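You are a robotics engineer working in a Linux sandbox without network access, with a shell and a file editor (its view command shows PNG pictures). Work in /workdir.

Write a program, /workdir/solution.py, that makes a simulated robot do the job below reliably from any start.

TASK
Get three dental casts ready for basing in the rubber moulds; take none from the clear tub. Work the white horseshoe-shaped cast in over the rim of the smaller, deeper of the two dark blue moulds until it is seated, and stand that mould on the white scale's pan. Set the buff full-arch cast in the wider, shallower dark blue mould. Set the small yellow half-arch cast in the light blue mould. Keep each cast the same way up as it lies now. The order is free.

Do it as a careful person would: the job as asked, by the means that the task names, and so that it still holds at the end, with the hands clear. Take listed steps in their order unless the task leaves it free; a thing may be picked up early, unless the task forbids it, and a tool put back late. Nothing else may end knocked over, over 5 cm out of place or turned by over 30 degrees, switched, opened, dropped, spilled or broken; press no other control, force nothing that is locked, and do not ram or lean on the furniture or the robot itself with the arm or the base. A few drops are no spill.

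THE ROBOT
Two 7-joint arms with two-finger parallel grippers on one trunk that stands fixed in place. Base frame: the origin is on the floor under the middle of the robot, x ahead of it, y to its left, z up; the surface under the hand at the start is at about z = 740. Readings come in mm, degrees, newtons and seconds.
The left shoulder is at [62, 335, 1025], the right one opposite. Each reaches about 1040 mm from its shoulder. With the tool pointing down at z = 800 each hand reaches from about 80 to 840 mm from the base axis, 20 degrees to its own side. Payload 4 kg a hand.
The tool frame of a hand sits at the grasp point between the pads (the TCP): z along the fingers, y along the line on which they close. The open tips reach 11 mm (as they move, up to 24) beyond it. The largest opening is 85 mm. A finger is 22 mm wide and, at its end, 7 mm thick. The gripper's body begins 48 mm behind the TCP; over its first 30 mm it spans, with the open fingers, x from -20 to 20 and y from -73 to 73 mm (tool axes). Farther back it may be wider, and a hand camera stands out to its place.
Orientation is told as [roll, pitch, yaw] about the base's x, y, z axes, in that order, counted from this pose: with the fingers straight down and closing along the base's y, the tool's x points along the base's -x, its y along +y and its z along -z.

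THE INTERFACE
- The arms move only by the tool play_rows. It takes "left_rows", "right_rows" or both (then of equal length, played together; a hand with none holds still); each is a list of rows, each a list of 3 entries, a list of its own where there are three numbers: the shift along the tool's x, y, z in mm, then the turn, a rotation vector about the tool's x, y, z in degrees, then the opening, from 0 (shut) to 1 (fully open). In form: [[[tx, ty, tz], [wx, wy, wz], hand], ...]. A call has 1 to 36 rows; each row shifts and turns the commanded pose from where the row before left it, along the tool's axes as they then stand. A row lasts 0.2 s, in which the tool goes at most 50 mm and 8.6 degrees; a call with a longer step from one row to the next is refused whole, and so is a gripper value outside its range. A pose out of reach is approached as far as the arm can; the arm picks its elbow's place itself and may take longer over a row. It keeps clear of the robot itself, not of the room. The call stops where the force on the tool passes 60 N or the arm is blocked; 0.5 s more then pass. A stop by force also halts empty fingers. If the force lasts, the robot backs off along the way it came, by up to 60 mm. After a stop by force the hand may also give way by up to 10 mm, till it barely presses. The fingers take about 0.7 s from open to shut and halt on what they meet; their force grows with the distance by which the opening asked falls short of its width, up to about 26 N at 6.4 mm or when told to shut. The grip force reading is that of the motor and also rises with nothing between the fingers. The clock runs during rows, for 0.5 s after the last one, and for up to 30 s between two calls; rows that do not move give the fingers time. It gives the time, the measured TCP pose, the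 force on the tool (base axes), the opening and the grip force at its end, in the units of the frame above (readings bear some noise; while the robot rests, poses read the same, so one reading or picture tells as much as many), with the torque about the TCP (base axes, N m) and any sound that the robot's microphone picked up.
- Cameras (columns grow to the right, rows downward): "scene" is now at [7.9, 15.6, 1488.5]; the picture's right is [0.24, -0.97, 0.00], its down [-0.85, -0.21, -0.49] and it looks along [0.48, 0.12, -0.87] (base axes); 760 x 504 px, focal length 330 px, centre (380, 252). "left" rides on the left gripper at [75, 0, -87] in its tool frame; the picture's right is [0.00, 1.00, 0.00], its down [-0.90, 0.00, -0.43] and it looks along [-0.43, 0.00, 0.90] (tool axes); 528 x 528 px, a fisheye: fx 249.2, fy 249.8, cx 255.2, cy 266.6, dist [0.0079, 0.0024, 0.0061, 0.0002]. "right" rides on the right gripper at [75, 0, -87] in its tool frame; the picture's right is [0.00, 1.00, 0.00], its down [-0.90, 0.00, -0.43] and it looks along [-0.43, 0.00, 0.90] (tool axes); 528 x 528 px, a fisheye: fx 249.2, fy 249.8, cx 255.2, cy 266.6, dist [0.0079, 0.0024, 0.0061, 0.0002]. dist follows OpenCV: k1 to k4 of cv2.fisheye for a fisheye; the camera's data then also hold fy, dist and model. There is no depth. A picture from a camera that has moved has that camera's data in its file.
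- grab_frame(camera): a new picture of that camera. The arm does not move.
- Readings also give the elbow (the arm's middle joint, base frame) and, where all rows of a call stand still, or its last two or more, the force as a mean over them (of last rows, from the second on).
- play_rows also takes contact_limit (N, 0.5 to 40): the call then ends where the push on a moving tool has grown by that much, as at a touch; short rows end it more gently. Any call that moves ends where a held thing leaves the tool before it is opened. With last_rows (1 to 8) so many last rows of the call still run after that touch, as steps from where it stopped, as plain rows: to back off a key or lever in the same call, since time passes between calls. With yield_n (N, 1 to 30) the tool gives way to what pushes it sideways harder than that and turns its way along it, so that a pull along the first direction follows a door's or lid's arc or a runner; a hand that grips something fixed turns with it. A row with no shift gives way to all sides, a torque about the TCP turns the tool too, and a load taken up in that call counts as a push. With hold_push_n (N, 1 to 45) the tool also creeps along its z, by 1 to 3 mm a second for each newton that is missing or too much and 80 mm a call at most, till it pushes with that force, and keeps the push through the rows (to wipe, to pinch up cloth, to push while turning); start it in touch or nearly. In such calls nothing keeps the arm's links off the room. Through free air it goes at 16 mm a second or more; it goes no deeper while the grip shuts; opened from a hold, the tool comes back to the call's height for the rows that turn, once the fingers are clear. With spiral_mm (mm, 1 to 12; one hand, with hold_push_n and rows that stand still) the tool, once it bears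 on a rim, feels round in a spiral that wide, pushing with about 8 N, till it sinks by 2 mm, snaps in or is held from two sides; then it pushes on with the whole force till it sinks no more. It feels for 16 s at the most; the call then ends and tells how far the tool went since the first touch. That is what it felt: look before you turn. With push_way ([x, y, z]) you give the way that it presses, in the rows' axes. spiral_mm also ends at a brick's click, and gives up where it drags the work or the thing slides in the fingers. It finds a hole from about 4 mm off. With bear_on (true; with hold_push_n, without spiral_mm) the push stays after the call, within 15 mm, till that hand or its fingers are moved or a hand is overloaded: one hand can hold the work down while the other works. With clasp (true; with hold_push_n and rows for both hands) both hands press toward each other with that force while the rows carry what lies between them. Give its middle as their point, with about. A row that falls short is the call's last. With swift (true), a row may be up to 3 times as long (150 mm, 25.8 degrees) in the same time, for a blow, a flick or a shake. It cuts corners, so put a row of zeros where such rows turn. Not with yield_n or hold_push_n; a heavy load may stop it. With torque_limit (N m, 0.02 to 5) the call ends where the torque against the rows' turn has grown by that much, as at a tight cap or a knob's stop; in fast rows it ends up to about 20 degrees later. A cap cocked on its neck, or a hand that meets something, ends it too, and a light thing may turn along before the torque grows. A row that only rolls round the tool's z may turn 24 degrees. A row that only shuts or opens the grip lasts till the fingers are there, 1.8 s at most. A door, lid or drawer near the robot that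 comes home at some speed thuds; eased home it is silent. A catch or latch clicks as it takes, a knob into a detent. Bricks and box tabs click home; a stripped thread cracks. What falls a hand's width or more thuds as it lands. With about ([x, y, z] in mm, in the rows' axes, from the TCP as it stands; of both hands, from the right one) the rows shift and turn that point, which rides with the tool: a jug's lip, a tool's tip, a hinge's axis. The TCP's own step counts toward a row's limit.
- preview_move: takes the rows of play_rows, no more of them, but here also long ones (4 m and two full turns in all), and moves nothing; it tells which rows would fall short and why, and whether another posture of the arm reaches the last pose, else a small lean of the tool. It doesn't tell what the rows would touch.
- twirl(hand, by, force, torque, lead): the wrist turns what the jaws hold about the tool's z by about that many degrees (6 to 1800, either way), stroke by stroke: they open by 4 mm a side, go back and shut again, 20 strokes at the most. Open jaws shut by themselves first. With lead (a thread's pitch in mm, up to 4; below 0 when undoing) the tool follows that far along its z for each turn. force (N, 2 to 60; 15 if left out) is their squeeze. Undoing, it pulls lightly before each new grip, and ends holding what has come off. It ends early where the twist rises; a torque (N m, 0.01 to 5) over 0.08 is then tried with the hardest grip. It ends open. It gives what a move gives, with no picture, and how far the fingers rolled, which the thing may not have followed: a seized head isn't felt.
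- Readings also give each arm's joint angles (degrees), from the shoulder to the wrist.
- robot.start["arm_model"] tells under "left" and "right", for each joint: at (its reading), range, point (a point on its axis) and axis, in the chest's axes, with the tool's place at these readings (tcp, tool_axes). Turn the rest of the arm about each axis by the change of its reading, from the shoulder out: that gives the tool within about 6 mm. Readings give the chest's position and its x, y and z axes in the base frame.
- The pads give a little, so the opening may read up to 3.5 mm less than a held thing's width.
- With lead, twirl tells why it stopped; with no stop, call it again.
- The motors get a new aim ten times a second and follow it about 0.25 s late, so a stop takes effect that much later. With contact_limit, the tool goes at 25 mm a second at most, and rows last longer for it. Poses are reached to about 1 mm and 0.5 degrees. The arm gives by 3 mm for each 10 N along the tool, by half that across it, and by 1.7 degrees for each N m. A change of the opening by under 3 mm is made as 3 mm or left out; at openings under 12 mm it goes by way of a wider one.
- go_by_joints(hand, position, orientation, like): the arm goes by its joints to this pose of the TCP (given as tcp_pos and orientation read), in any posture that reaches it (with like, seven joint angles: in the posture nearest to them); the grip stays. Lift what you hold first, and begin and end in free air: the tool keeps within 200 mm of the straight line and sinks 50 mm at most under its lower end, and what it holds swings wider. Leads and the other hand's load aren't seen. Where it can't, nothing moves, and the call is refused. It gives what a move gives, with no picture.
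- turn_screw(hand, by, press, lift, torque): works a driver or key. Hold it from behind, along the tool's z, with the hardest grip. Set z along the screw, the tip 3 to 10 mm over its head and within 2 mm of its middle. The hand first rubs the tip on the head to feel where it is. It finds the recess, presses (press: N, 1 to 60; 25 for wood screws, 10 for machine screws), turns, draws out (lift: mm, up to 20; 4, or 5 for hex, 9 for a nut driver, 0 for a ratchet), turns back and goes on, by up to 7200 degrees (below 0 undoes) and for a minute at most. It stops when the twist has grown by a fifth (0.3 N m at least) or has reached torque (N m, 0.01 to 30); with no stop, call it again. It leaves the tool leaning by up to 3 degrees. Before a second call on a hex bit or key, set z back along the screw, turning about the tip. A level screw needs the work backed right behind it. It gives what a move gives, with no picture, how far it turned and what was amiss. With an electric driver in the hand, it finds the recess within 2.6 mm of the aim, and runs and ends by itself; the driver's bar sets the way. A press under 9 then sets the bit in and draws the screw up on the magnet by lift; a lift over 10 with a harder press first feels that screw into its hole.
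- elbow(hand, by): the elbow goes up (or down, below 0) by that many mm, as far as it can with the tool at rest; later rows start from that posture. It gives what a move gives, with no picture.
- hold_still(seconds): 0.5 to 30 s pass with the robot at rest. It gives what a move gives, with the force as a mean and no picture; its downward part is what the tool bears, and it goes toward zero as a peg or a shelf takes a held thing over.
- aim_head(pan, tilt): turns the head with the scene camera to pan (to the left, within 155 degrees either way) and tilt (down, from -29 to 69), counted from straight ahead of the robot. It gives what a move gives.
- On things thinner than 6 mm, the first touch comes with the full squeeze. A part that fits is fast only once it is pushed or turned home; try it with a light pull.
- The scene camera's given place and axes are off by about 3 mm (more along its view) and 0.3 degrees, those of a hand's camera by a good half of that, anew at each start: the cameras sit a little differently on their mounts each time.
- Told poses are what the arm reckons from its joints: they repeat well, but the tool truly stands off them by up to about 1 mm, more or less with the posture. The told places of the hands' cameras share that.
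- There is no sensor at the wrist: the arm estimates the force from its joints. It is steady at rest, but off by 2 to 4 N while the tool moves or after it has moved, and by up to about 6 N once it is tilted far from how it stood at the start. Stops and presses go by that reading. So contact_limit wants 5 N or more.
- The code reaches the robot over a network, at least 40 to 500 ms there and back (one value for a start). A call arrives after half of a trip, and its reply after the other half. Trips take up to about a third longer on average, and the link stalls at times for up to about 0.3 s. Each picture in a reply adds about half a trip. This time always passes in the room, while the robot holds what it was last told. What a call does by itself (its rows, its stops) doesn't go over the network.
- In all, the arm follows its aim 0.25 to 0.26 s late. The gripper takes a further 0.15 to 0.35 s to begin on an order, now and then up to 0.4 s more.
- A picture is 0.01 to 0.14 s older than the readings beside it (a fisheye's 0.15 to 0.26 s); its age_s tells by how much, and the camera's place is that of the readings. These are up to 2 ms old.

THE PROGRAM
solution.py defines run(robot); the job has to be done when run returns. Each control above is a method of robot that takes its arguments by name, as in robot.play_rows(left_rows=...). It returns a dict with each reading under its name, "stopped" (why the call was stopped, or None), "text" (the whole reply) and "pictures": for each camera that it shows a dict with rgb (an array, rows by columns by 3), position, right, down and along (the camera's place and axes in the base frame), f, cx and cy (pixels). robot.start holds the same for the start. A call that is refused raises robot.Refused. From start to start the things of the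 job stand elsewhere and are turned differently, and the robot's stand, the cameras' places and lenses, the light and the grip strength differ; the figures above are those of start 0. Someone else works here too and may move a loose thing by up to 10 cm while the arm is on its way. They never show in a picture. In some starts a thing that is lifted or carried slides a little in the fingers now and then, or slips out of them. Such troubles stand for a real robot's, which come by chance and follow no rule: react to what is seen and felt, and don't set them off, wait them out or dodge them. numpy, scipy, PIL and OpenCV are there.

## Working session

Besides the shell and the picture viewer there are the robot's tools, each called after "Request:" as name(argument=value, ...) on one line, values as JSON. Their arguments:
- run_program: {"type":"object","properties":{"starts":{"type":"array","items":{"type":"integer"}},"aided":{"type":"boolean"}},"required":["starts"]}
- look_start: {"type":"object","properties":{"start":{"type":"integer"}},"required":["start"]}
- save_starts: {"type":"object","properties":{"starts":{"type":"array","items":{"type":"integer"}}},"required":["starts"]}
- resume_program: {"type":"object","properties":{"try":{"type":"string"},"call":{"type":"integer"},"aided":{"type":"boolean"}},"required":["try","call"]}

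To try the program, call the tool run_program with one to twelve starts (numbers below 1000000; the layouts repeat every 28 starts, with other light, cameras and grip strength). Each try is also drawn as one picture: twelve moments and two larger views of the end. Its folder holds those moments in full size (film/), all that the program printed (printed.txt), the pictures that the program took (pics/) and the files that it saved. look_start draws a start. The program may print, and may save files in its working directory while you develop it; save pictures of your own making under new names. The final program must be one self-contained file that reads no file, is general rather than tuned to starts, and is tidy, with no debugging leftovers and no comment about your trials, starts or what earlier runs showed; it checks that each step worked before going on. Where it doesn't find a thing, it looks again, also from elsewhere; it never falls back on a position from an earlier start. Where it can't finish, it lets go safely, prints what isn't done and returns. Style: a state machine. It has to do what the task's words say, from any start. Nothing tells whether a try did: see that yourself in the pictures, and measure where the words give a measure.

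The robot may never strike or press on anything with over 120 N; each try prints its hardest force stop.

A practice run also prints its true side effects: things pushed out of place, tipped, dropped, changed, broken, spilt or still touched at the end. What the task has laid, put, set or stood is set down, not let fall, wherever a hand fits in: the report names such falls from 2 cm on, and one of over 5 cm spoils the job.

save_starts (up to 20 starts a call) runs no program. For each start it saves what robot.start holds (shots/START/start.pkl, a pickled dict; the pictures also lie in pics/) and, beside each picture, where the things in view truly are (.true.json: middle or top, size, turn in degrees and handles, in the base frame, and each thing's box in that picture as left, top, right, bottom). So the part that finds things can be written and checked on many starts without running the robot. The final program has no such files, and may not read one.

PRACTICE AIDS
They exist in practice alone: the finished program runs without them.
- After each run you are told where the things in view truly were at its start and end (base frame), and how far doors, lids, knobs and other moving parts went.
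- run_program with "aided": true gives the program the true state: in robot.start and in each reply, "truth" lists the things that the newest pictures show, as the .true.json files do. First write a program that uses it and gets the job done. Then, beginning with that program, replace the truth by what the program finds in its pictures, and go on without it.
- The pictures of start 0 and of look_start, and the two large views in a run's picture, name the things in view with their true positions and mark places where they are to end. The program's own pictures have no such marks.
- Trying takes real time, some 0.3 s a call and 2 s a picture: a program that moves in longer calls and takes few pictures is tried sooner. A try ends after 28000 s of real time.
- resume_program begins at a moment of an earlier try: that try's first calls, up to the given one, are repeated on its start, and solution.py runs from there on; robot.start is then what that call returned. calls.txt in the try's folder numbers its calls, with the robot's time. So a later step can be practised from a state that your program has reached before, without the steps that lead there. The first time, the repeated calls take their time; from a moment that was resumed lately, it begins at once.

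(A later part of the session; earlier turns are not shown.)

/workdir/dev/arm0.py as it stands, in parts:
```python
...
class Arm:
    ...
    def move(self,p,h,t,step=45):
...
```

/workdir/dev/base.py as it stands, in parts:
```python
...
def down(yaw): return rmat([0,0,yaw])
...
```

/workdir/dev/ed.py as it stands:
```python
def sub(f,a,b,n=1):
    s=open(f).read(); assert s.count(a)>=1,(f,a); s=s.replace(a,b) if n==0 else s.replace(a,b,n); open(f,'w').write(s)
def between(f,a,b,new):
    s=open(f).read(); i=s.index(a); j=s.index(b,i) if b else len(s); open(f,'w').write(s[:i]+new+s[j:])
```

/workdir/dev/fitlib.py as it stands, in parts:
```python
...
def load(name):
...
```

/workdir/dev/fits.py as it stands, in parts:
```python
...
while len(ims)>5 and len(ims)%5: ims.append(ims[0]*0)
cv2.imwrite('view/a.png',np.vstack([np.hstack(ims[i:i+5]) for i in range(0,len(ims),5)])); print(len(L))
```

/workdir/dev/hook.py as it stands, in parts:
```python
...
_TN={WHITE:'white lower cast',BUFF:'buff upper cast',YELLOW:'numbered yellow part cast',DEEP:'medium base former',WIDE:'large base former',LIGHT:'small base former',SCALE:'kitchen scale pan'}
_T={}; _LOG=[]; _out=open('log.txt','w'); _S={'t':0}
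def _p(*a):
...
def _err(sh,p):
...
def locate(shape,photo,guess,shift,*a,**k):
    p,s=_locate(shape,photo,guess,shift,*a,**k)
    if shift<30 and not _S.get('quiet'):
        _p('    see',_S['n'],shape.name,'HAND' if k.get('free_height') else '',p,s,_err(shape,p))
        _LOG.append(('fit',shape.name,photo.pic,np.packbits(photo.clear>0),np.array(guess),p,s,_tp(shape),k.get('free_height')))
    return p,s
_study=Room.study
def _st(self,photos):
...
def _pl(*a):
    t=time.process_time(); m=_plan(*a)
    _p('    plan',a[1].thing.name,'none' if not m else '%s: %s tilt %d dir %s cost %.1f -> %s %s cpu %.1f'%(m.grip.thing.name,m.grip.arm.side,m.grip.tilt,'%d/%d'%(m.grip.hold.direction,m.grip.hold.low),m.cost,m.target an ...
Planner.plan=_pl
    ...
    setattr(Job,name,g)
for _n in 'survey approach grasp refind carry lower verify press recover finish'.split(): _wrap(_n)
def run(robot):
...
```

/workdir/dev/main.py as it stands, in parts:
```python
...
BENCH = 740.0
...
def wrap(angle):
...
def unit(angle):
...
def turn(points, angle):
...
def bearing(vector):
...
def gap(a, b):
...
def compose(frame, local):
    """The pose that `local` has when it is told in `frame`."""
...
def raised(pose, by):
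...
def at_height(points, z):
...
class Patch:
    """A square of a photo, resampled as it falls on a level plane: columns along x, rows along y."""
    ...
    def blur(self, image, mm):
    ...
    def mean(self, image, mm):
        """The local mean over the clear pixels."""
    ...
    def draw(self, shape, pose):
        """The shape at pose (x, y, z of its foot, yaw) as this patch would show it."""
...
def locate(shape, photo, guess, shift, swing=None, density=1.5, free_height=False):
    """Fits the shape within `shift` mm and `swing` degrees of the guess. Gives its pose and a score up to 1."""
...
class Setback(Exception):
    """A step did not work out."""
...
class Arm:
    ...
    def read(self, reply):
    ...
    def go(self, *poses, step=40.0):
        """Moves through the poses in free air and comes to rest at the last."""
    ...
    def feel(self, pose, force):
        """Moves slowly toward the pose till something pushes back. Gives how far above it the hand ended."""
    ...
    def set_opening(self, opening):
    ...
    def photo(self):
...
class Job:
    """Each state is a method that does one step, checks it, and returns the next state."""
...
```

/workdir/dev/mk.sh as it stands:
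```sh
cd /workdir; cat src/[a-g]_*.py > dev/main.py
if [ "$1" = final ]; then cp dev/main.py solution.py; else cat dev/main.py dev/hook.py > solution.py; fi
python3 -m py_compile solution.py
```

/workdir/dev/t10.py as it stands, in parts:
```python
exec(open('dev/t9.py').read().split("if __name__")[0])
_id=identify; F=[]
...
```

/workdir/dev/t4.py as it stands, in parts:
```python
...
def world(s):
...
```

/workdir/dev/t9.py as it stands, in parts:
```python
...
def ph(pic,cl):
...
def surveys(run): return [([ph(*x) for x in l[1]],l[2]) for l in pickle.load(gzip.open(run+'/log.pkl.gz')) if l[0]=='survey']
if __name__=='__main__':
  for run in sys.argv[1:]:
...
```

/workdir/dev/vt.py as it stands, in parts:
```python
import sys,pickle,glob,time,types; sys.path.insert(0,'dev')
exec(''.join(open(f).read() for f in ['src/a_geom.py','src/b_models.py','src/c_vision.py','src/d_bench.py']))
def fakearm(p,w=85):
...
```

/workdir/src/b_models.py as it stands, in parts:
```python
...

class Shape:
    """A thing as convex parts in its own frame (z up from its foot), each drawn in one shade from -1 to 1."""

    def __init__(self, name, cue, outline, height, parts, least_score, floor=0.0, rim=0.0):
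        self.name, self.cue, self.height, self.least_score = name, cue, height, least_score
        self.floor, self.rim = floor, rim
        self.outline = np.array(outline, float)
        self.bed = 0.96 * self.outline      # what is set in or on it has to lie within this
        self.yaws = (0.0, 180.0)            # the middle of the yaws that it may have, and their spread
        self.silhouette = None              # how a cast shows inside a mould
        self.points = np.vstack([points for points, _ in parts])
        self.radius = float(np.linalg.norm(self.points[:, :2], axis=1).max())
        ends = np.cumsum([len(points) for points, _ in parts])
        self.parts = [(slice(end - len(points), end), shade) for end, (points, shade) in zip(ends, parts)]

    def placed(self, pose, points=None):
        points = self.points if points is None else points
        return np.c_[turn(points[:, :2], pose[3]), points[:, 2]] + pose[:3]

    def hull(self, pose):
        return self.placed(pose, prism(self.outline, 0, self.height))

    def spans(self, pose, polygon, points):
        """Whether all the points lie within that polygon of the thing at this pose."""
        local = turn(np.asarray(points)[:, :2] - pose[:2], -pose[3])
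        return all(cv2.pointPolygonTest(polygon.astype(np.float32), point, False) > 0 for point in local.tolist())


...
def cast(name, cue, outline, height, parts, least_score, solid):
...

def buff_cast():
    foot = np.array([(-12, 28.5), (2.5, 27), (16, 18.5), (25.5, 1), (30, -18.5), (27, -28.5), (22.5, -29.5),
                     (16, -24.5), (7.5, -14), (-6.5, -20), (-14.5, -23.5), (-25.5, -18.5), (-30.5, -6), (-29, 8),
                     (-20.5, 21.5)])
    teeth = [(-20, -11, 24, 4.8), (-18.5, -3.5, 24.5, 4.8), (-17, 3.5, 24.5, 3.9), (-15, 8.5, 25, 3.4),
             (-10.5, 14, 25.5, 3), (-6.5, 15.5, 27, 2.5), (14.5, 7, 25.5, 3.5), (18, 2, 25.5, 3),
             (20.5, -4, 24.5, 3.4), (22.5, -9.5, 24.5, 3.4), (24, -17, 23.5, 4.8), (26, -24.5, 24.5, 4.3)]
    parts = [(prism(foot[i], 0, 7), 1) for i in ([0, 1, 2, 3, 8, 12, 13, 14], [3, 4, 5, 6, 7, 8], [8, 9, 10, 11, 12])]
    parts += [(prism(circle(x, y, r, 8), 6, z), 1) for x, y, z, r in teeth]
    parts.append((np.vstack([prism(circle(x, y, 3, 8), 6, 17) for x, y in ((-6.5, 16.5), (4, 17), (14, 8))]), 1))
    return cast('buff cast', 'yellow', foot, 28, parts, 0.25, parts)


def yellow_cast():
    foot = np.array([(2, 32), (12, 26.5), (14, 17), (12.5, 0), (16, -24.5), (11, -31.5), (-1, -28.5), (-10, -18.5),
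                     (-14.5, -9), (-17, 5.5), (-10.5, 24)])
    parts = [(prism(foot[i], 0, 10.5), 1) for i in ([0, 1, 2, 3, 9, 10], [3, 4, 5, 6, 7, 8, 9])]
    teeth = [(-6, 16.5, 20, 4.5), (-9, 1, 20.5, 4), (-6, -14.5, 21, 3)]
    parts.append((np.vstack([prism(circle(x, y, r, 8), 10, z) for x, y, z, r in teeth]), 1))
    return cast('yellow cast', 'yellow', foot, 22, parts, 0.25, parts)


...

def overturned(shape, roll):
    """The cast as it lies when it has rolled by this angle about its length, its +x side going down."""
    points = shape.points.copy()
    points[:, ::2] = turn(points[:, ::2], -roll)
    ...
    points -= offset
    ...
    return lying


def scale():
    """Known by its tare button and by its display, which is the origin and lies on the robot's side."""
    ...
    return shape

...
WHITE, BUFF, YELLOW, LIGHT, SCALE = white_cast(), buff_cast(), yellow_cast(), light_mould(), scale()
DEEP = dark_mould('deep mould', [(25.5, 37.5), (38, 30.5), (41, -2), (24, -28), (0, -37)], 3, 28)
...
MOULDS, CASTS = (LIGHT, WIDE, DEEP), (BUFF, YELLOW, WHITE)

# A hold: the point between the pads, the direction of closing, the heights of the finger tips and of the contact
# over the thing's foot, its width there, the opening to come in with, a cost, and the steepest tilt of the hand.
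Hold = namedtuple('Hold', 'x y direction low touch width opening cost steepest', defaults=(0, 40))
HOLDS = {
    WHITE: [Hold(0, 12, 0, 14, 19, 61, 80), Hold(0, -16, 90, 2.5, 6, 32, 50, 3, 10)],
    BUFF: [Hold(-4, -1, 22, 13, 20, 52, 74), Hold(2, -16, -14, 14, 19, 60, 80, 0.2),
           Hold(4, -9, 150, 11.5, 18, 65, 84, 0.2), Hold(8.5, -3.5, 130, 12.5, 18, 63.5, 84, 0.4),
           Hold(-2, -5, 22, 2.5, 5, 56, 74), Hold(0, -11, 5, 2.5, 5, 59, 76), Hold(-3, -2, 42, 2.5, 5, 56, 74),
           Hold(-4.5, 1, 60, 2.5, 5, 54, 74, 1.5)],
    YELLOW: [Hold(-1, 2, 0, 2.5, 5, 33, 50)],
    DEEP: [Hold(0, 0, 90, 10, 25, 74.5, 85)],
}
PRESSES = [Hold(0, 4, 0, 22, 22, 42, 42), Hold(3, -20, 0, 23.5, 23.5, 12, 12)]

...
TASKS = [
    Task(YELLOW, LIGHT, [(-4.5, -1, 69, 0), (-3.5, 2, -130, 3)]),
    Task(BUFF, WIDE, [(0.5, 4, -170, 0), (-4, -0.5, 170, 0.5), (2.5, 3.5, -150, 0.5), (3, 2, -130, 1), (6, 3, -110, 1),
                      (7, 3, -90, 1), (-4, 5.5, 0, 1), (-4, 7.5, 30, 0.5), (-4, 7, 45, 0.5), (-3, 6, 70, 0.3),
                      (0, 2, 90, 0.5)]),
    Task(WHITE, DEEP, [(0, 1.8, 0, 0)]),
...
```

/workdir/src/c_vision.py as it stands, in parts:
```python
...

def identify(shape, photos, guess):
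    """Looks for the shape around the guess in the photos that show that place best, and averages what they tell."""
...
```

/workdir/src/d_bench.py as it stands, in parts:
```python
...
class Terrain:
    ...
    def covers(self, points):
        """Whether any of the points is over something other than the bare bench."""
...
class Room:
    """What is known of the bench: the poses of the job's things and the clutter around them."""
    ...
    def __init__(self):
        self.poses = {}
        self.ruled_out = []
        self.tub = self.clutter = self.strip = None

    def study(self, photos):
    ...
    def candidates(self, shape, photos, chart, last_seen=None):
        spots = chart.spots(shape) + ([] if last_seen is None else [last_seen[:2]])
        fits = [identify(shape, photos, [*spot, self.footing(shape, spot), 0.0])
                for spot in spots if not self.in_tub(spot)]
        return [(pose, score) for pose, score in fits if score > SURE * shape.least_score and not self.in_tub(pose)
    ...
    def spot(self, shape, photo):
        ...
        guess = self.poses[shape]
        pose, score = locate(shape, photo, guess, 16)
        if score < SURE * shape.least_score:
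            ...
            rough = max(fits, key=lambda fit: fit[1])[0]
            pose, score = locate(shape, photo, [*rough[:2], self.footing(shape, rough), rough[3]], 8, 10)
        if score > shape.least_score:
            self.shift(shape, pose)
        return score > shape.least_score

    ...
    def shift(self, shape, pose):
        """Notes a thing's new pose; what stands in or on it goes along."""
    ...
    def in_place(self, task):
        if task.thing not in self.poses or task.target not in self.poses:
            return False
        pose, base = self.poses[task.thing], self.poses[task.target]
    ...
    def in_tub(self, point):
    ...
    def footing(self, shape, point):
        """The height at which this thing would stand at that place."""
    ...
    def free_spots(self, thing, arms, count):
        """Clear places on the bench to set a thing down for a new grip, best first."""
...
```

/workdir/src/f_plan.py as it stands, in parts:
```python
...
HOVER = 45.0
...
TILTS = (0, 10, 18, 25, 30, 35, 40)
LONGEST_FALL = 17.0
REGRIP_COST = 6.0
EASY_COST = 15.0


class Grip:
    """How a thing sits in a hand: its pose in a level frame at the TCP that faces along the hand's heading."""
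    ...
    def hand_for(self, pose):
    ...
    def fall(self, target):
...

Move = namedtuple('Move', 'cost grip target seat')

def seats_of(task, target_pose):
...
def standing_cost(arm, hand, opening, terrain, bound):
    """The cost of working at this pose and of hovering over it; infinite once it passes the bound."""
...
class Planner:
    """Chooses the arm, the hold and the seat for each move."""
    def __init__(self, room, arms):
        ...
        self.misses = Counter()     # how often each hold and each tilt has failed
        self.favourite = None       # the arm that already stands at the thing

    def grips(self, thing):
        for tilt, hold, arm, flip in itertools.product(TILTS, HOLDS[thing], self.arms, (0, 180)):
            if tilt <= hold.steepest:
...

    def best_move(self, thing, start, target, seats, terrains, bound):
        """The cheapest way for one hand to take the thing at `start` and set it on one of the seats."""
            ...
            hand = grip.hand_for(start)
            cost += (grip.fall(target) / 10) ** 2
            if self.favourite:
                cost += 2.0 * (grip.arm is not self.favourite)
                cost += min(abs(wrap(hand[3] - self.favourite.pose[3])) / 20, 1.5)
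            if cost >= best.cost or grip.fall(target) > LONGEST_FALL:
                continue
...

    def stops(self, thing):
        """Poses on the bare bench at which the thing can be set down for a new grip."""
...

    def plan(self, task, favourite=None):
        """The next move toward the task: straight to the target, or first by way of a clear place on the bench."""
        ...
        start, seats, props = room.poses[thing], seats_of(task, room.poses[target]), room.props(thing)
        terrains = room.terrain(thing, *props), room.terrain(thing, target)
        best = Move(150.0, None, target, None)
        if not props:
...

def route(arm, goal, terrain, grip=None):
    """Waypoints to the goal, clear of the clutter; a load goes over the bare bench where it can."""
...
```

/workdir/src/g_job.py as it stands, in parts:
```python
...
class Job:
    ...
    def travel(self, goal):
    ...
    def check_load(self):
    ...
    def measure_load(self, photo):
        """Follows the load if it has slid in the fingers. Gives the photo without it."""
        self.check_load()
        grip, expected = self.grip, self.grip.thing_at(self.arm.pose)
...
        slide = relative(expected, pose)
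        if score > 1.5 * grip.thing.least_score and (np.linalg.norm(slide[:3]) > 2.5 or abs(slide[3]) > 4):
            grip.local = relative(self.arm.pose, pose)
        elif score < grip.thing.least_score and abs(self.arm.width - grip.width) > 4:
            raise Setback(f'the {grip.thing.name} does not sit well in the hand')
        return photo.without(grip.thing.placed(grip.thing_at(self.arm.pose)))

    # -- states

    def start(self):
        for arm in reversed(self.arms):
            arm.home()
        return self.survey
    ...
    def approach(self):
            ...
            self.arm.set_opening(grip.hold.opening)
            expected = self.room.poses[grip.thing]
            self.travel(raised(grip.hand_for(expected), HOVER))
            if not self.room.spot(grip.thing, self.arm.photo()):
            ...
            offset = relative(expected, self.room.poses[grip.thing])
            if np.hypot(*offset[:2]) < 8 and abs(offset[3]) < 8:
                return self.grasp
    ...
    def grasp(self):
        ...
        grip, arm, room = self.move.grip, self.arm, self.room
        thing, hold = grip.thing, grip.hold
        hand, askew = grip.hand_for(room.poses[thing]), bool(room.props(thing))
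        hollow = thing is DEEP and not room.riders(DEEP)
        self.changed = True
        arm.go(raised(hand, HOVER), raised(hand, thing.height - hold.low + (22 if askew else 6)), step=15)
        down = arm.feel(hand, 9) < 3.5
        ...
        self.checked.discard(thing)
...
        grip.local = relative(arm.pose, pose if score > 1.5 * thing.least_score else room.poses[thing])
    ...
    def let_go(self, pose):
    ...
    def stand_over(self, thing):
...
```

```bash
cd /workdir && cat runs/021*/log.txt | cut -c1-170
```

```text
spot (580, -20)
up tilt 0 yaw 56.0 z 751.0 scores [0.52, 0.42, 0.29, 0.26] yaws [58, -113, -107, -94]
up tilt 0 yaw 56.0 z 751.0 scores [0.56, 0.48, 0.26, 0.21] yaws [56, -114, -122, 60]
swing 0 108 cost 4.5 [581.8, -17.0, 763.2, 243.6, -35.0] [580.0, -20.0, 762.0, -120.0, 73.0]
   left -0.4 w 65.2 65.2 None in hand 108 tcp z 765.2 j [-4.0, 94.0, -47.0, 37.0, -17.0, 85.0, 117.0]
after 108 tilt 110 yaw -75.0 z 755.0 scores [0.24, 0.24, 0.26, 0.42] yaws [74, -104, -105, 75]
after 108 tilt 110 yaw -75.0 z 755.0 scores [0.28, 0.26, 0.35, 0.5] yaws [-105, 82, 76, -100]
skip -100
skip -108
swing -105 100 cost 2.8 [591.6, -1.6, 763.2, 78.1, -35.0] [580.0, -20.0, 762.0, 45.0, 65.0]
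   left -0.0 w 64.4 64.4 None in hand 150 tcp z 759.6 j [84.0, 93.0, 71.0, 58.0, -13.0, 65.0, -99.0]
after 100 tilt 156 yaw -141.0 z 746.0 scores [0.41, 0.58, 0.28, 0.36] yaws [-158, 39, 29, 36]
after 100 tilt 156 yaw -141.0 z 746.0 scores [0.41, 0.61, 0.28, 0.33] yaws [-148, 38, 20, 37]
skip 108
swing 157 -75 cost 1.3 [574.7, -19.2, 763.2, 390.4, -25.0] [580.0, -20.0, 762.0, 60.0, 50.0]
   left -0.5 w 65.2 65.2 None in hand 81 tcp z 760.2 j [68.0, 83.0, 50.0, 43.0, -3.0, 80.0, -108.0]
after -75 tilt 79 yaw 39.0 z 756.0 scores [0.26, 0.31, 0.48, 0.31] yaws [-123, 63, 62, -121]
after -75 tilt 79 yaw 39.0 z 756.0 scores [0.31, 0.3, 0.53, 0.38] yaws [52, -116, 59, 60]
swing 85 -60 cost 0.8 [584.2, -8.1, 762.4, 420.0, -15.0] [580.0, -20.0, 762.0, 60.0, 45.0]
   left 0.8 w 64.8 64.8 None in hand 18 tcp z 760.8 j [66.0, 78.0, 40.0, 47.0, 4.0, 77.0, -110.0]
after -60 tilt 0 yaw 55.0 z 751.0 scores [0.53, 0.44, 0.29, 0.24] yaws [56, -116, -119, -98]
after -60 tilt 0 yaw 55.0 z 751.0 scores [0.56, 0.48, 0.26, 0.21] yaws [54, -116, -122, 58]
swing 0 82 cost 1.3 [581.7, -9.9, 763.2, 242.4, -25.0] [580.0, -20.0, 762.0, -120.0, 57.0]
   left 0.3 w 65.2 65.2 None in hand 83 tcp z 759.0 j [-6.0, 87.0, -55.0, 48.0, 2.0, 72.0, 107.0]
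after 82 tilt 156 yaw -120.0 z 746.0 scores [0.43, 0.59, 0.3, 0.25] yaws [-140, 58, 52, -123]
after 82 tilt 156 yaw -120.0 z 746.0 scores [0.42, 0.62, 0.3, 0.32] yaws [-136, 58, 60, 58]
swing 157 -60 cost 0.8 [586.7, -20.7, 762.4, 411.1, -15.0] [580.0, -20.0, 762.0, 60.0, 45.0]
   left -0.1 w 64.8 64.8 None in hand 95 tcp z 760.7 j [68.0, 80.0, 49.0, 47.0, -6.0, 77.0, -106.0]
after -60 tilt 156 yaw -106.0 z 746.0 scores [0.49, 0.58, 0.34, 0.28] yaws [-112, 73, 75, -138]
after -60 tilt 156 yaw -106.0 z 746.0 scores [0.42, 0.62, 0.31, 0.27] yaws [-123, 73, 66, 70]
skip 108
swing 157 -90 cost 1.5 [597.5, 6.2, 763.2, 425.3, -35.0] [580.0, -20.0, 762.0, 60.0, 55.0]
   left -0.5 w 65.2 65.2 None in hand 66 tcp z 759.4 j [67.0, 85.0, 45.0, 38.0, 6.0, 85.0, -113.0]
after -90 tilt 0 yaw 50.0 z 751.0 scores [0.52, 0.44, 0.28, 0.26] yaws [51, -122, -112, 51]
after -90 tilt 0 yaw 50.0 z 751.0 scores [0.56, 0.48, 0.28, 0.22] yaws [48, -120, 51, 54]
skip -60
```

```bash
cd /workdir && cp runs/021_start0/data.pkl.gz dev/roll0.pkl.gz; cat > dev/t11.py <<'E'
exec(open('dev/t9.py').read().split("if __name__")[0])
D=pickle.load(gzip.open(sys.argv[1])); ims=[]
for pic,cl,t in D:
    pa=Patch(ph(pic,cl),t['centre'],752,45,2.2); im=(255*(pa.rgb/255)**0.7).astype(np.uint8)[::-1,:,::-1].copy()
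    cv2.putText(im,'%d'%t['tilt'],(3,14),0,0.5,(0,0,255),1); ims.append(im)
while len(ims)%8: ims.append(ims[0]*0)
cv2.imwrite('view/a.png',np.vstack([np.hstack(ims[i:i+8]) for i in range(0,len(ims),8)]))
E
python3 dev/t11.py dev/roll0.pkl.gz
```

```text
(no output)
```

View /workdir/view/a.png

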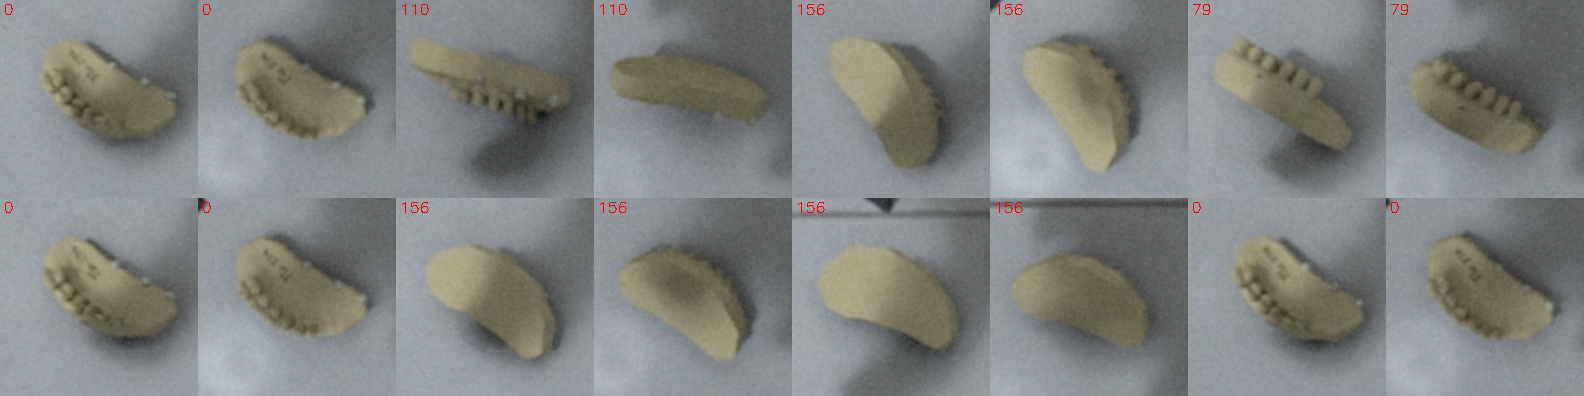

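```bash
cd /workdir && cat > dev/t12.py <<'E'
exec(open('dev/t9.py').read().split("if __name__")[0])
SH=[YELLOW]+[overturned(YELLOW,r) for r in (156,80,-110)]
def rough(photo,pose):
    pa=Patch(photo,pose,pose[2]+12,50,1.5)
    r,g,b=cv2.split(pa.blur(pa.rgb,1.0))
    inside=cv2.erode((pa.draw(YELLOW,pose)>100).astype(np.uint8)&(r>b).astype(np.uint8),cv2.getStructuringElement(2,(9,9)))
    pa.clear=pa.clear*inside; light=np.log(pa.rgb.mean(2))
    band=pa.mean(light,0.7)-pa.mean(light,2.0)
    return float(np.sqrt((band**2*pa.clear).sum()/(pa.clear.sum()+1)))
def row(tag,photo,g):
    fits=[locate(sh,photo,g,16) for sh in SH]
    return [f[1] for f in fits]+[rough(photo,fits[0][0])]
for f in glob.glob('dev/roll*.pkl.gz'):
  for pic,cl,t in pickle.load(gzip.open(f)):
    if t['tilt']>30: print(t['tilt'],np.round(row('',ph(pic,cl),[*t['centre'][:2],740,0]),3))
for run in sys.argv[1:]:
    L=[l for l in pickle.load(gzip.open(run+'/log.pkl.gz')) if l[0]=='fit' and l[1]=='yellow cast' and not l[8] and l[6]>0.3]
    out=[]
    for l in (L[0],L[-1]):
        r=row('',ph(l[2],l[3]),l[5]); out.append('z%d up %.2f lead %.2f tex %.3f'%(l[5][2],r[0],r[0]-max(r[1:4]),r[4]))
    print(run[5:],' | '.join(out))
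E
python3 dev/t12.py runs/020* runs/019*
```

```text
110 [0.238 0.241 0.239 0.468 0.087]
110 [0.28  0.262 0.335 0.537 0.021]
156 [0.408 0.579 0.255 0.368 0.033]
156 [0.406 0.606 0.266 0.349 0.028]
79 [0.26  0.311 0.498 0.328 0.073]
79 [0.309 0.305 0.548 0.357 0.079]
156 [0.433 0.592 0.31  0.294 0.023]
156 [0.416 0.615 0.29  0.348 0.035]
156 [0.49  0.586 0.368 0.285 0.013]
156 [0.423 0.618 0.306 0.318 0.019]
020_start10 z740 up 0.54 lead 0.05 tex 0.059 | z744 up 0.59 lead 0.17 tex 0.077
020_start17 z740 up 0.56 lead 0.13 tex 0.066 | z744 up 0.52 lead 0.13 tex 0.057
020_start19 z740 up 0.59 lead 0.14 tex 0.081 | z744 up 0.60 lead 0.20 tex 0.076
020_start23 z740 up 0.62 lead 0.13 tex 0.066 | z744 up 0.58 lead 0.17 tex 0.071
020_start24 z740 up 0.59 lead 0.14 tex 0.082 | z744 up 0.61 lead 0.20 tex 0.090
020_start26 z740 up 0.55 lead 0.13 tex 0.071 | z744 up 0.56 lead 0.17 tex 0.055
020_start4 z740 up 0.58 lead 0.18 tex 0.077 | z744 up 0.50 lead 0.10 tex 0.089
020_start5 z740 up 0.63 lead 0.22 tex 0.051 | z744 up 0.57 lead 0.17 tex 0.058
020_start6 z740 up 0.63 lead 0.21 tex 0.088 | z744 up 0.58 lead 0.17 tex 0.095
019_start0 z740 up 0.54 lead 0.04 tex 0.048 | z744 up 0.65 lead 0.19 tex 0.049
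019_start13 z740 up 0.58 lead 0.12 tex 0.062 | z744 up 0.63 lead 0.22 tex 0.072
019_start15 z740 up 0.59 lead 0.20 tex 0.066 | z744 up 0.57 lead 0.18 tex 0.081
019_start24 z740 up 0.58 lead 0.14 tex 0.085 | z744 up 0.61 lead 0.19 tex 0.093
019_start3 z740 up 0.58 lead 0.17 tex 0.065 | z744 up 0.67 lead 0.21 tex 0.060
019_start4 z740 up 0.56 lead 0.14 tex 0.062 | z744 up 0.67 lead 0.25 tex 0.068
```

```bash
cd /workdir && python3 - <<'E'
exec(open('dev/ed.py').read())
f='src/b_models.py'
sub(f,"""        self.silhouette = None              # how a cast shows inside a mould
""","""        self.silhouette = None              # how a cast shows inside a mould
        self.roll, self.tumbles = 0.0, []   # how far it has rolled over, and the other ways in which it can lie
""")
between(f,"def overturned(","def scale():","")
sub(f,"def buff_cast():",'''def overturned(shape, roll, ends):
    """The cast as it lies when it has rolled by this angle about its length, its +x side going down."""
    points = np.vstack([shape.points, ends])
    points[:, ::2] = turn(points[:, ::2], -roll)
    points -= [(points[:, 0].min() + points[:, 0].max()) / 2, 0, points[:, 2].min()]
    outline = cv2.convexHull(points[:, :2].astype(np.float32))[:, 0]
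    lying = Shape(shape.name, shape.cue, outline, points[:, 2].max(),
                  [(points[part], shade) for part, shade in shape.parts], shape.least_score)
    x, y, z = points[-2:].mean(0)
    lying.roll, lying.hold = roll, Hold(x, y, bearing(points[-2] - points[-1]), 2.5, z, 65, 82)
    return lying


def buff_cast():''')
sub(f,"""    return cast('yellow cast', 'yellow', foot, 22, parts, 0.25, parts)
""","""    shape = cast('yellow cast', 'yellow', foot, 22, parts, 0.25, parts)
    shape.tumbles = [overturned(shape, roll, at_height(foot[[0, 5]], 5)) for roll in (156, 80, -110)]
    return shape
""")
s=open(f).read(); i=s.index("# A hold: the point"); j=s.index("HOLDS = {"); blk=s[i:j]; s=s[:i]+s[j:]
s=s.replace("class Shape:",blk+"\n\nclass Shape:"); open(f,'w').write(s)
sub(f,"YELLOW: [Hold(-1, 2, 0, 2.5, 5, 33, 50)],","YELLOW: [Hold(-1, 2, 0, 2.5, 5, 33, 50), Hold(6.5, 0, 98, 2.5, 5, 65, 82, 2)],")

f='src/c_vision.py'
sub(f,"def identify(",'''def roughness(shape, photo, pose):
    """The contrast of the fine detail within a yellowish thing's outline."""
    patch = Patch(photo, pose, pose[2] + 0.6 * shape.height, shape.radius + 16, 1.5)
    red, _, blue = cv2.split(patch.blur(patch.rgb, 1.0))
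    patch.clear *= cv2.erode(((patch.draw(shape, pose) > 100) & (red > blue)).astype(np.uint8), np.ones((7, 7)))
    light = np.log(patch.rgb.mean(2))
    detail = patch.mean(light, 0.7) - patch.mean(light, 2.0)
    return float(np.sqrt(np.vdot(detail ** 2, patch.clear) / (patch.clear.sum() + 1)))


def recognise(shape, photo, guess, shift):
    """Fits each way in which the thing can lie, and gives the best with its pose and score."""
    upright = shape, *locate(shape, photo, guess, shift)
    if not shape.tumbles:
        return upright
    teeth_in_view = np.clip(3 * (roughness(shape, photo, upright[1]) - 0.035), -0.08, 0.08)
    rival = max(((lying, *locate(lying, photo, guess, shift)) for lying in shape.tumbles), key=lambda fit: fit[2])
    return rival if rival[2] > upright[2] + teeth_in_view else upright


def identify(''')

f='src/d_bench.py'
sub(f,"""        self.poses = {}
        self.ruled_out = []
""","""        self.poses = {}
        self.lying = {shape: shape for shape in (SCALE, *MOULDS, *CASTS)}   # which way up each was last seen
        self.ruled_out = []
""")
sub(f,"""        fits = [identify(shape, photos, [*spot, self.footing(shape, spot), 0.0])
                for spot in spots if not self.in_tub(spot)]""","""        fits = [identify(lying, photos, [*spot, self.footing(shape, spot), 0.0])
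                for spot in spots if not self.in_tub(spot) for lying in (shape, *shape.tumbles)]""")
sub(f,"pose, score = locate(shape, photo, guess, 16)","lying, pose, score = recognise(shape, photo, guess, 16)")
sub(f,"pose, score = locate(shape, photo, [*rough[:2], self.footing(shape, rough), rough[3]], 8, 10)","lying, pose, score = recognise(shape, photo, [*rough[:2], self.footing(shape, rough), 0.0], 10)")
sub(f,"""            self.shift(shape, pose)
        return score""","""            self.lying[shape] = lying
            self.shift(shape, pose)
        return score""")
sub(f,"        if task.thing not in self.poses or task.target not in self.poses:\n","        if task.thing not in self.poses or task.target not in self.poses or self.lying[task.thing].roll:\n")

f='src/f_plan.py'
sub(f,"Move = namedtuple('Move', 'cost grip target seat')","""# A move: a grip that sets its thing on a seat, or one that swings it over and lets go at a pose of the hand.
Move = namedtuple('Move', 'cost grip target seat release', defaults=(None,))""")
sub(f,"    def plan(self, task, favourite=None):",'''    def righting(self, thing):
        """The cheapest way to take an overturned cast by its ends and roll it back as far as the wrist can."""
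        lying, start, terrain = self.room.lying[thing], self.room.poses[thing], self.room.terrain(thing)
        spots = self.room.free_spots(thing, self.arms, 4)
        best = Move(HOPELESS_COST, None, None, None)
        for arm, flip, tilt in itertools.product(self.arms, (0, 180), (-35, -25, -15, 0, 18, 30, 40)):
            grip = Grip(arm, thing, lying.hold, flip, tilt)
            hand = grip.hand_for(start)
            sense = np.sign(lying.roll * unit(hand[3] - start[3])[0])
            swung = np.clip(tilt + sense * (abs(lying.roll) - 25), -35, 65)
            left = abs(lying.roll) - abs(swung - tilt)
            if left > min(82, abs(lying.roll) - 50):
                continue
            cost = max(left - 45, 0) / 4 + abs(tilt) / 30 + 2 * self.misses[thing, arm, tilt] + self.detour(arm, hand)
            cost += standing_cost(arm, hand, lying.hold.opening, terrain, best.cost - cost)
            for spot, heading in itertools.product(spots, range(-180, 180, 30)):
                release = np.array([*spot, BENCH + 22, heading, swung])
                total = cost + gap(spot, start) / 200
                total += standing_cost(arm, release, lying.hold.opening, terrain, best.cost - total)
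                if total < best.cost:
                    best = Move(total, grip, None, None, release)
        return best if best.grip else None

    def plan(self, task, favourite=None):''')
sub(f,"""            cost += (grip.fall(target) / 10) ** 2
            if self.favourite:
                cost += 2.0 * (grip.arm is not self.favourite)
                cost += min(abs(wrap(hand[3] - self.favourite.pose[3])) / 20, 1.5)
""","""            cost += (grip.fall(target) / 10) ** 2 + self.detour(grip.arm, hand)
""")
sub(f,"    def best_move(self",'''    def detour(self, arm, hand):
        """The cost of leaving the pose in which a hand already stands at the thing."""
        if self.favourite is None:
            return 0.0
        return 2.0 * (arm is not self.favourite) + min(abs(wrap(hand[3] - self.favourite.pose[3])) / 20, 1.5)

    def best_move(self''')
sub(f,"""        terrains = room.terrain(thing, *props), room.terrain(thing, target)
        best = Move(150.0, None, target, None)""","""        if room.lying[thing].roll and not props:
            return self.righting(thing)
        terrains = room.terrain(thing, *props), room.terrain(thing, target)
        best = Move(HOPELESS_COST, None, target, None)""")
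sub(f,"""REGRIP_COST = 6.0
EASY_COST = 15.0
""","""REGRIP_COST, EASY_COST, HOPELESS_COST = 6.0, 15.0, 150.0
""")

f='src/g_job.py'
sub(f,"""            expected = self.room.poses[grip.thing]
            self.travel(raised(grip.hand_for(expected), HOVER))""","""            expected, lying = self.room.poses[grip.thing], self.room.lying[grip.thing]
            self.travel(raised(grip.hand_for(expected), HOVER))""")
sub(f,"if np.hypot(*offset[:2]) < 8 and abs(offset[3]) < 8:","if np.hypot(*offset[:2]) < 8 and abs(offset[3]) < 8 and self.room.lying[grip.thing] is lying:")
sub(f,"raised(hand, thing.height - hold.low + (22 if askew else 6))","raised(hand, lying.height - hold.low + (22 if askew else 6))")
sub(f,"thing, hold = grip.thing, grip.hold\n","thing, hold, lying = grip.thing, grip.hold, room.lying[grip.thing]\n")
sub(f,"pose, score = locate(thing, arm.photo(), room.poses[thing], 10, 20)","pose, score = locate(lying, arm.photo(), room.poses[thing], 10, 20)")
sub(f,"""        self.check_load()
        return self.carry

""",'''        self.check_load()
        return self.carry if self.move.release is None else self.turn_over

    def turn_over(self):
        """Swings an overturned cast about its length, so that it settles on its base when it is let go."""
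        thing, release = self.grip.thing, self.move.release
        self.travel(raised(release, HOVER))
        self.arm.go(raised(release, 14), step=12)
        self.arm.feel(raised(release, -14), 7)
        self.check_load()
        self.let_go(np.array([*release[:2], BENCH, release[3]]))
        self.stand_over(thing)
        return self.refind

''')
sub(f,"pose, score = locate(grip.thing, photo, expected, 14, 30, free_height=True)","pose, score = locate(self.room.lying[grip.thing], photo, expected, 14, 30, free_height=True)")
f='dev/hook.py'
sub(f,"for _n in 'survey approach grasp","for _n in 'survey approach turn_over grasp")
sub(f,"m.seat.round().tolist()","(m.seat if m.release is None else m.release).round().tolist()")
sub(f,"_p('    see',_S['n'],shape.name,","shape.roll or _p('    see',_S['n'],shape.name,")
sub(f,"_study=Room.study","""_rec=recognise
def recognise(shape,*a):
    r=_rec(shape,*a)
    if r[0].roll or (shape is YELLOW and _T.get(_TN[YELLOW],{}).get('tilt',0)>30): _p('  !! lying',r[0].roll,r[1],r[2],_err(shape,r[1]))
    return r
_study=Room.study""")
E
sh dev/mk.sh; sed -n 1,12p src/b_models.py; cat > dev/t13.py <<'E'
exec(open('dev/t4.py').read().split("if __name__")[0])
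rng=np.random.default_rng(0); import collections; C=collections.Counter()
for s in range(28):
    R,arms=world(s); out=[]
    for k in range(3):
        a,b=R.poses[YELLOW],R.poses[LIGHT]
        for _ in range(20):
            p=a+(b-a)*rng.uniform(0,0.8); p[:2]+=rng.normal(0,25,2); p[3]=rng.uniform(-180,180)
            if not R.terrain(YELLOW).covers(YELLOW.hull(p)): break
        else: continue
        R.poses[YELLOW]=p; R.lying[YELLOW]=YELLOW.tumbles[(0,0,1+s%2)[k]]; t=time.time(); m=Planner(R,arms).plan(TASKS[0])
        out.append('%d:'%R.lying[YELLOW].roll+('NONE' if not m else '%s %d>%d c%.0f'%(m.grip.arm.side[0],m.grip.tilt,m.release[4],m.cost))); R.poses[YELLOW]=a
    print(s,*out,sep=' | ')
E
python3 dev/t13.py
```

```text
# ---------------------------------------------------------------- the things of the job

# A hold: the point between the pads, the direction of closing, the heights of the finger tips and of the contact
# over the thing's foot, its width there, the opening to come in with, a cost, and the steepest tilt of the hand.
Hold = namedtuple('Hold', 'x y direction low touch width opening cost steepest', defaults=(0, 40))


class Shape:
    """A thing as convex parts in its own frame (z up from its foot), each drawn in one shade from -1 to 1."""

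    def __init__(self, name, cue, outline, height, parts, least_score, floor=0.0, rim=0.0):
0 | 156:r -35>65 c5 | 156:l -35>65 c6 | 80:r 18>-35 c1
1 | 156:l -35>65 c62 | 156:r -35>65 c5 | -110:r 0>65 c1
2 | 156:r -35>65 c5 | 156:l -35>65 c8 | 80:r 18>-35 c1
3 | 156:l -35>65 c5 | 156:l -15>65 c15 | -110:r 0>65 c1
4 | 156:r -35>65 c5 | 156:r -35>65 c87 | 80:r 0>55 c1
5 | 156:r -35>65 c6 | 156:r -35>65 c84 | -110:l 0>65 c2
6 | 156:l -35>65 c9 | 156:l -35>65 c6 | 80:r 0>55 c1
7 | 156:l -35>65 c66 | 156:r -35>65 c9 | -110:r -35>50 c3
8 | 156:r -35>65 c7 | 156:r -35>65 c5 | 80:r 18>-35 c1
9 | 156:l -35>65 c5 | 156:l -35>65 c6 | -110:l 0>65 c1
10 | 156:r -35>65 c14 | 156:l -35>65 c7 | 80:r 0>55 c1
11 | 156:r -35>65 c6 | 156:r -35>65 c7 | -110:r 0>65 c0
12 | 156:r -35>65 c6 | 156:NONE | 80:l 0>55 c9
13 | 156:r -25>65 c49 | 156:r -35>65 c7 | -110:l -25>60 c4
14 | 156:l -15>65 c12 | 156:l -35>65 c6 | 80:r -15>40 c1
15 | 156:l -35>65 c7 | 156:l -35>65 c7 | -110:r 30>-35 c1
16 | 156:l -35>65 c6 | 156:l -35>65 c6 | 80:r 0>55 c1
17 | 156:l -35>65 c72 | 156:l -35>65 c6 | -110:l 30>-35 c68
18 | 156:l -35>65 c6 | 156:r -35>65 c6 | 80:r 0>55 c1
19 | 156:r -35>65 c6 | 156:l -35>65 c6 | -110:l 0>65 c2
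20 | 156:r -35>65 c5 | 156:l -35>65 c5 | 80:r 0>55 c1
21 | 156:l -35>65 c59 | 156:r -35>65 c76 | -110:r 0>65 c1
22 | 156:l -15>65 c16 | 156:r -35>65 c5 | 80:l 0>55 c1
23 | 156:l -35>65 c89 | 156:l -35>65 c5 | -110:l 0>65 c2
24 | 156:r -35>65 c63 | 156:l -35>65 c11 | 80:r 18>-35 c1
25 | 156:l -35>65 c6 | 156:l -35>65 c9 | -110:r 0>65 c1
26 | 156:r -15>65 c10 | 156:l -25>65 c9 | 80:l 0>55 c0
27 | 156:r -35>65 c6 | 156:r -35>65 c5 | -110:l 0>65 c2
```

```bash
cd /workdir && python3 - <<'E'
exec(open('dev/ed.py').read())
f='src/b_models.py'
sub(f,"""    lying.roll, lying.hold = roll, Hold(x, y, bearing(points[-2] - points[-1]), 2.5, z, 65, 82)
""","""    width = np.ptp(points[:, 0])
    lying.roll = roll
    lying.holds = [Hold(x, y, bearing(points[-2] - points[-1]), 2.5, z, 65, 82),
                   Hold(0, 0, 0, 2.5, 9, width, width + 17, 2)]
""")
s=open(f).read(); i=s.index("HOLDS = {"); j=s.index("PRESSES =")
s=s[:i]+'''WHITE.holds = [Hold(0, 12, 0, 14, 19, 61, 80), Hold(0, -16, 90, 2.5, 6, 32, 50, 3, 10)]
BUFF.holds = [Hold(-4, -1, 22, 13, 20, 52, 74), Hold(2, -16, -14, 14, 19, 60, 80, 0.2),
              Hold(4, -9, 150, 11.5, 18, 65, 84, 0.2), Hold(8.5, -3.5, 130, 12.5, 18, 63.5, 84, 0.4),
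              Hold(-2, -5, 22, 2.5, 5, 56, 74), Hold(0, -11, 5, 2.5, 5, 59, 76), Hold(-3, -2, 42, 2.5, 5, 56, 74),
              Hold(-4.5, 1, 60, 2.5, 5, 54, 74, 1.5)]
YELLOW.holds = [Hold(-1, 2, 0, 2.5, 5, 33, 50), Hold(6.5, 0, 98, 2.5, 5, 65, 82, 2)]
DEEP.holds = [Hold(0, 0, 90, 10, 25, 74.5, 85)]
'''+s[j:]; open(f,'w').write(s)
sub(f,"        self.silhouette = None  ","        self.holds = []\n        self.silhouette = None  ")
f='src/f_plan.py'
sub(f,"itertools.product(TILTS, HOLDS[thing], self.arms, (0, 180))","itertools.product(TILTS, self.room.lying[thing].holds, self.arms, (0, 180))")
between(f,"    def stops(self","def route(",'''    def righting(self, thing, start, terrain, bound):
        """The cheapest way to take an overturned cast by its ends and roll it back as far as the wrist can."""
        roll, hold = self.room.lying[thing].roll, self.room.lying[thing].holds[0]
        best = Move(bound, None, None, None)
        for arm, flip, tilt in itertools.product(self.arms, (0, 180), (-35, -25, 0, 18, 30)):
            grip = Grip(arm, thing, hold, flip, tilt)
            hand = grip.hand_for(start)
            swung = np.clip(tilt + np.sign(roll * unit(hand[3] - start[3])[0]) * (abs(roll) - 25), -35, 65)
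            left = abs(roll) - abs(swung - tilt)
            if left > min(70, abs(roll) - 50):
                continue
            cost = max(left - 55, 0) / 4 + abs(tilt) / 30 + 2 * self.misses[thing, arm, tilt] + self.detour(arm, hand)
            cost += standing_cost(arm, hand, hold.opening, terrain, best.cost - cost)
            for spot, heading in itertools.product(self.spots[thing], range(-180, 180, 30)):
                release = np.array([*spot, BENCH + 22, heading, swung])
                total = cost + gap(spot, start) / 200
                if total < best.cost:
                    total += standing_cost(arm, release, hold.opening, terrain, best.cost - total)
                    best = Move(total, grip, None, None, release) if total < best.cost else best
        return best

    def plan(self, task, favourite=None):
        """The next move toward the task: straight to the target, or first by way of a clear place on the bench."""
        room, thing, target = self.room, task.thing, task.target
        self.favourite = favourite
        self.spots = {shape: room.free_spots(shape, self.arms, 4) for shape in (thing, target) if shape.holds}
        props = room.props(thing)
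        terrains = room.terrain(thing, *props), room.terrain(thing, target)

        def last_move(poses, bound):
            if room.lying[thing].roll:
                return self.righting(thing, poses[thing], terrains[0], bound)
            return self.best_move(thing, poses[thing], target, seats_of(task, poses[target]), terrains, bound)

        best = Move(HOPELESS_COST, None, None, None) if props else last_move(room.poses, HOPELESS_COST)
        for moved in (thing,) if props else self.spots:
            if best.cost < REGRIP_COST + 3:
                break
            around = room.terrain(moved, *props), room.terrain(moved)
            for spot, yaw in itertools.product(self.spots[moved], range(-180, 180, 30)):
                stop = np.array([*spot, BENCH, yaw])
                first = self.best_move(moved, room.poses[moved], None, [(stop, REGRIP_COST)], around, best.cost)
                if first.grip:
                    second = last_move({**room.poses, moved: stop}, best.cost - first.cost)
                    if second.grip:
                        best = first._replace(cost=first.cost + second.cost)
        return best if best.grip else None


''')
sub(f,"""        self.favourite = None       # the arm that already stands at the thing
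""","""        self.favourite = None       # the arm that already stands at the thing
        self.spots = {}             # where on the bench there is room to set each thing down
""")
sub('dev/t13.py',"'%s %d>%d c%.0f'%(m.grip.arm.side[0],m.grip.tilt,m.release[4],m.cost)","'%s %d>%s c%.0f'%(m.grip.arm.side[0],m.grip.tilt,'relay%d'%m.grip.hold.direction if m.release is None else int(m.release[4]),m.cost)")
sub('dev/t13.py',"    print(s,*out,sep=' | ')","    print(s,*[o for o in out if 'relay' in o or 'NONE' in o or int(o.split('c')[-1])>9],end=' | ')")
E
sh dev/mk.sh; time python3 dev/t13.py; python3 dev/t4.py | grep "~\|NONE\|=[1-9][0-9]"
```

```text
0 | 1 156:l 0>relay0 c10 | 2 | 3 156:l 0>relay82 c8 | 4 156:l 0>relay0 c12 | 5 156:l 0>relay0 c19 | 6 | 7 156:l 0>relay0 c11 | 8 | 9 | 10 156:r 0>relay0 c10 | 11 | 12 156:l 0>relay82 c10 80:l 0>relay0 c8 | 13 156:l 0>relay0 c10 | 14 156:l 0>relay82 c10 | 15 | 16 | 17 156:l 0>relay0 c11 -110:l 0>relay0 c9 | 18 | 19 | 20 | 21 156:l 0>relay0 c18 156:l 0>relay0 c12 | 22 156:l 0>relay82 c8 | 23 156:l 0>relay0 c10 | 24 156:l 0>relay0 c12 | 25 | 26 | 27 | 1 y:L0/0=1 b:L10/22=1 w:L10/90=11~(1s) w:L0/0=1 d:L25/90=2
3 y:L0/0=1 b:L35/22=6 w:L0/0=9~(1s) w:L18/0=3 d:L18/90=3
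13 y:L10/0=5 b:L30/22=55 w:L0/0=1 d:R0/90=0
15 y:L0/0=1 b:L25/22=32 w:L0/90=12~(1s) w:R10/0=3 d:R0/90=0
19 y:L0/0=1 b:L0/60=10~(3s) b:R18/22=2 w:L0/0=5 d:L10/90=9
24 y:L0/0=1 b:L18/150=2 d:L10/90=9~(1s) w:R0/0=2 d:R0/90=0
26 y:L0/0=1 b:L25/150=12~(2s) b:R30/22=4 w:L0/0=1 d:R0/90=0
real	0m18.322s
user	0m17.818s
sys	0m0.499s
```

```bash
cd /workdir && cat > dev/sab.py <<'E'
# usage: python3 dev/sab.py "{start:[(thing,dx,dy,dyaw,dtilt),...]}"  -> solution.py with deliberate drops
import sys,json
S=eval(sys.argv[1],{k:k for k in 'WHITE BUFF YELLOW DEEP'.split()}); K={}
for s,v in S.items():
    import pickle; d=pickle.load(open(f'shots/{s%28}/start.pkl','rb'))
    T={t['name']:t for c in ['scene','left','right'] for t in json.load(open(f'shots/{s%28}/pics/000_{c}.true.json'))['things']}
    K[tuple(T['white lower cast']['centre'][:2])]=v
open('solution.py','w').write(open('dev/main.py').read()+open('dev/hook.py').read()+'''
_K=%r; _SAB=[]; _lower=Job.lower; _run=run; _YH=list(YELLOW.holds)
def _sab(self):
    g=self.grip
    for s in _SAB:
        if globals()[s[0]] is g.thing and self.move.target:
            _SAB.remove(s); YELLOW.holds=_YH
            h=raised(g.hand_for(compose(self.move.seat,[s[1],s[2],0,s[3]])),BENCH+HOVER-self.move.seat[2]); h[4]+=s[4]
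            self.arm.go(raised(self.arm.pose,5),h,step=20); self.arm.set_opening(self.arm.width+14); self.arm.lost=True; _p('  !! SABOTAGE',s)
            raise Setback('let go on purpose')
    return _lower(self)
Job.lower=_sab
def run(robot):
    w=[t for t in robot.start['truth'] if t['name']=='white lower cast'][0]['centre']
    _SAB[:]=_K[min(_K,key=lambda k:gap(k,w))]
    if any(s[0]=='YELLOW' and s[4] for s in _SAB): YELLOW.holds=_YH[1:]
    _run(robot)
'''%K)
E
python3 dev/sab.py "{0:[(YELLOW,70,0,0,65),(BUFF,28,0,0,0),(DEEP,0,70,0,0)], 7:[(YELLOW,0,0,0,70),(WHITE,0,20,0,0)], 12:[(YELLOW,24,0,0,0),(WHITE,12,0,35,0),(DEEP,120,0,0,0)], 16:[(YELLOW,0,30,0,0),(BUFF,0,-40,0,0),(WHITE,35,0,0,0)]}"; python3 -m py_compile solution.py
```

```text
(no output)
```

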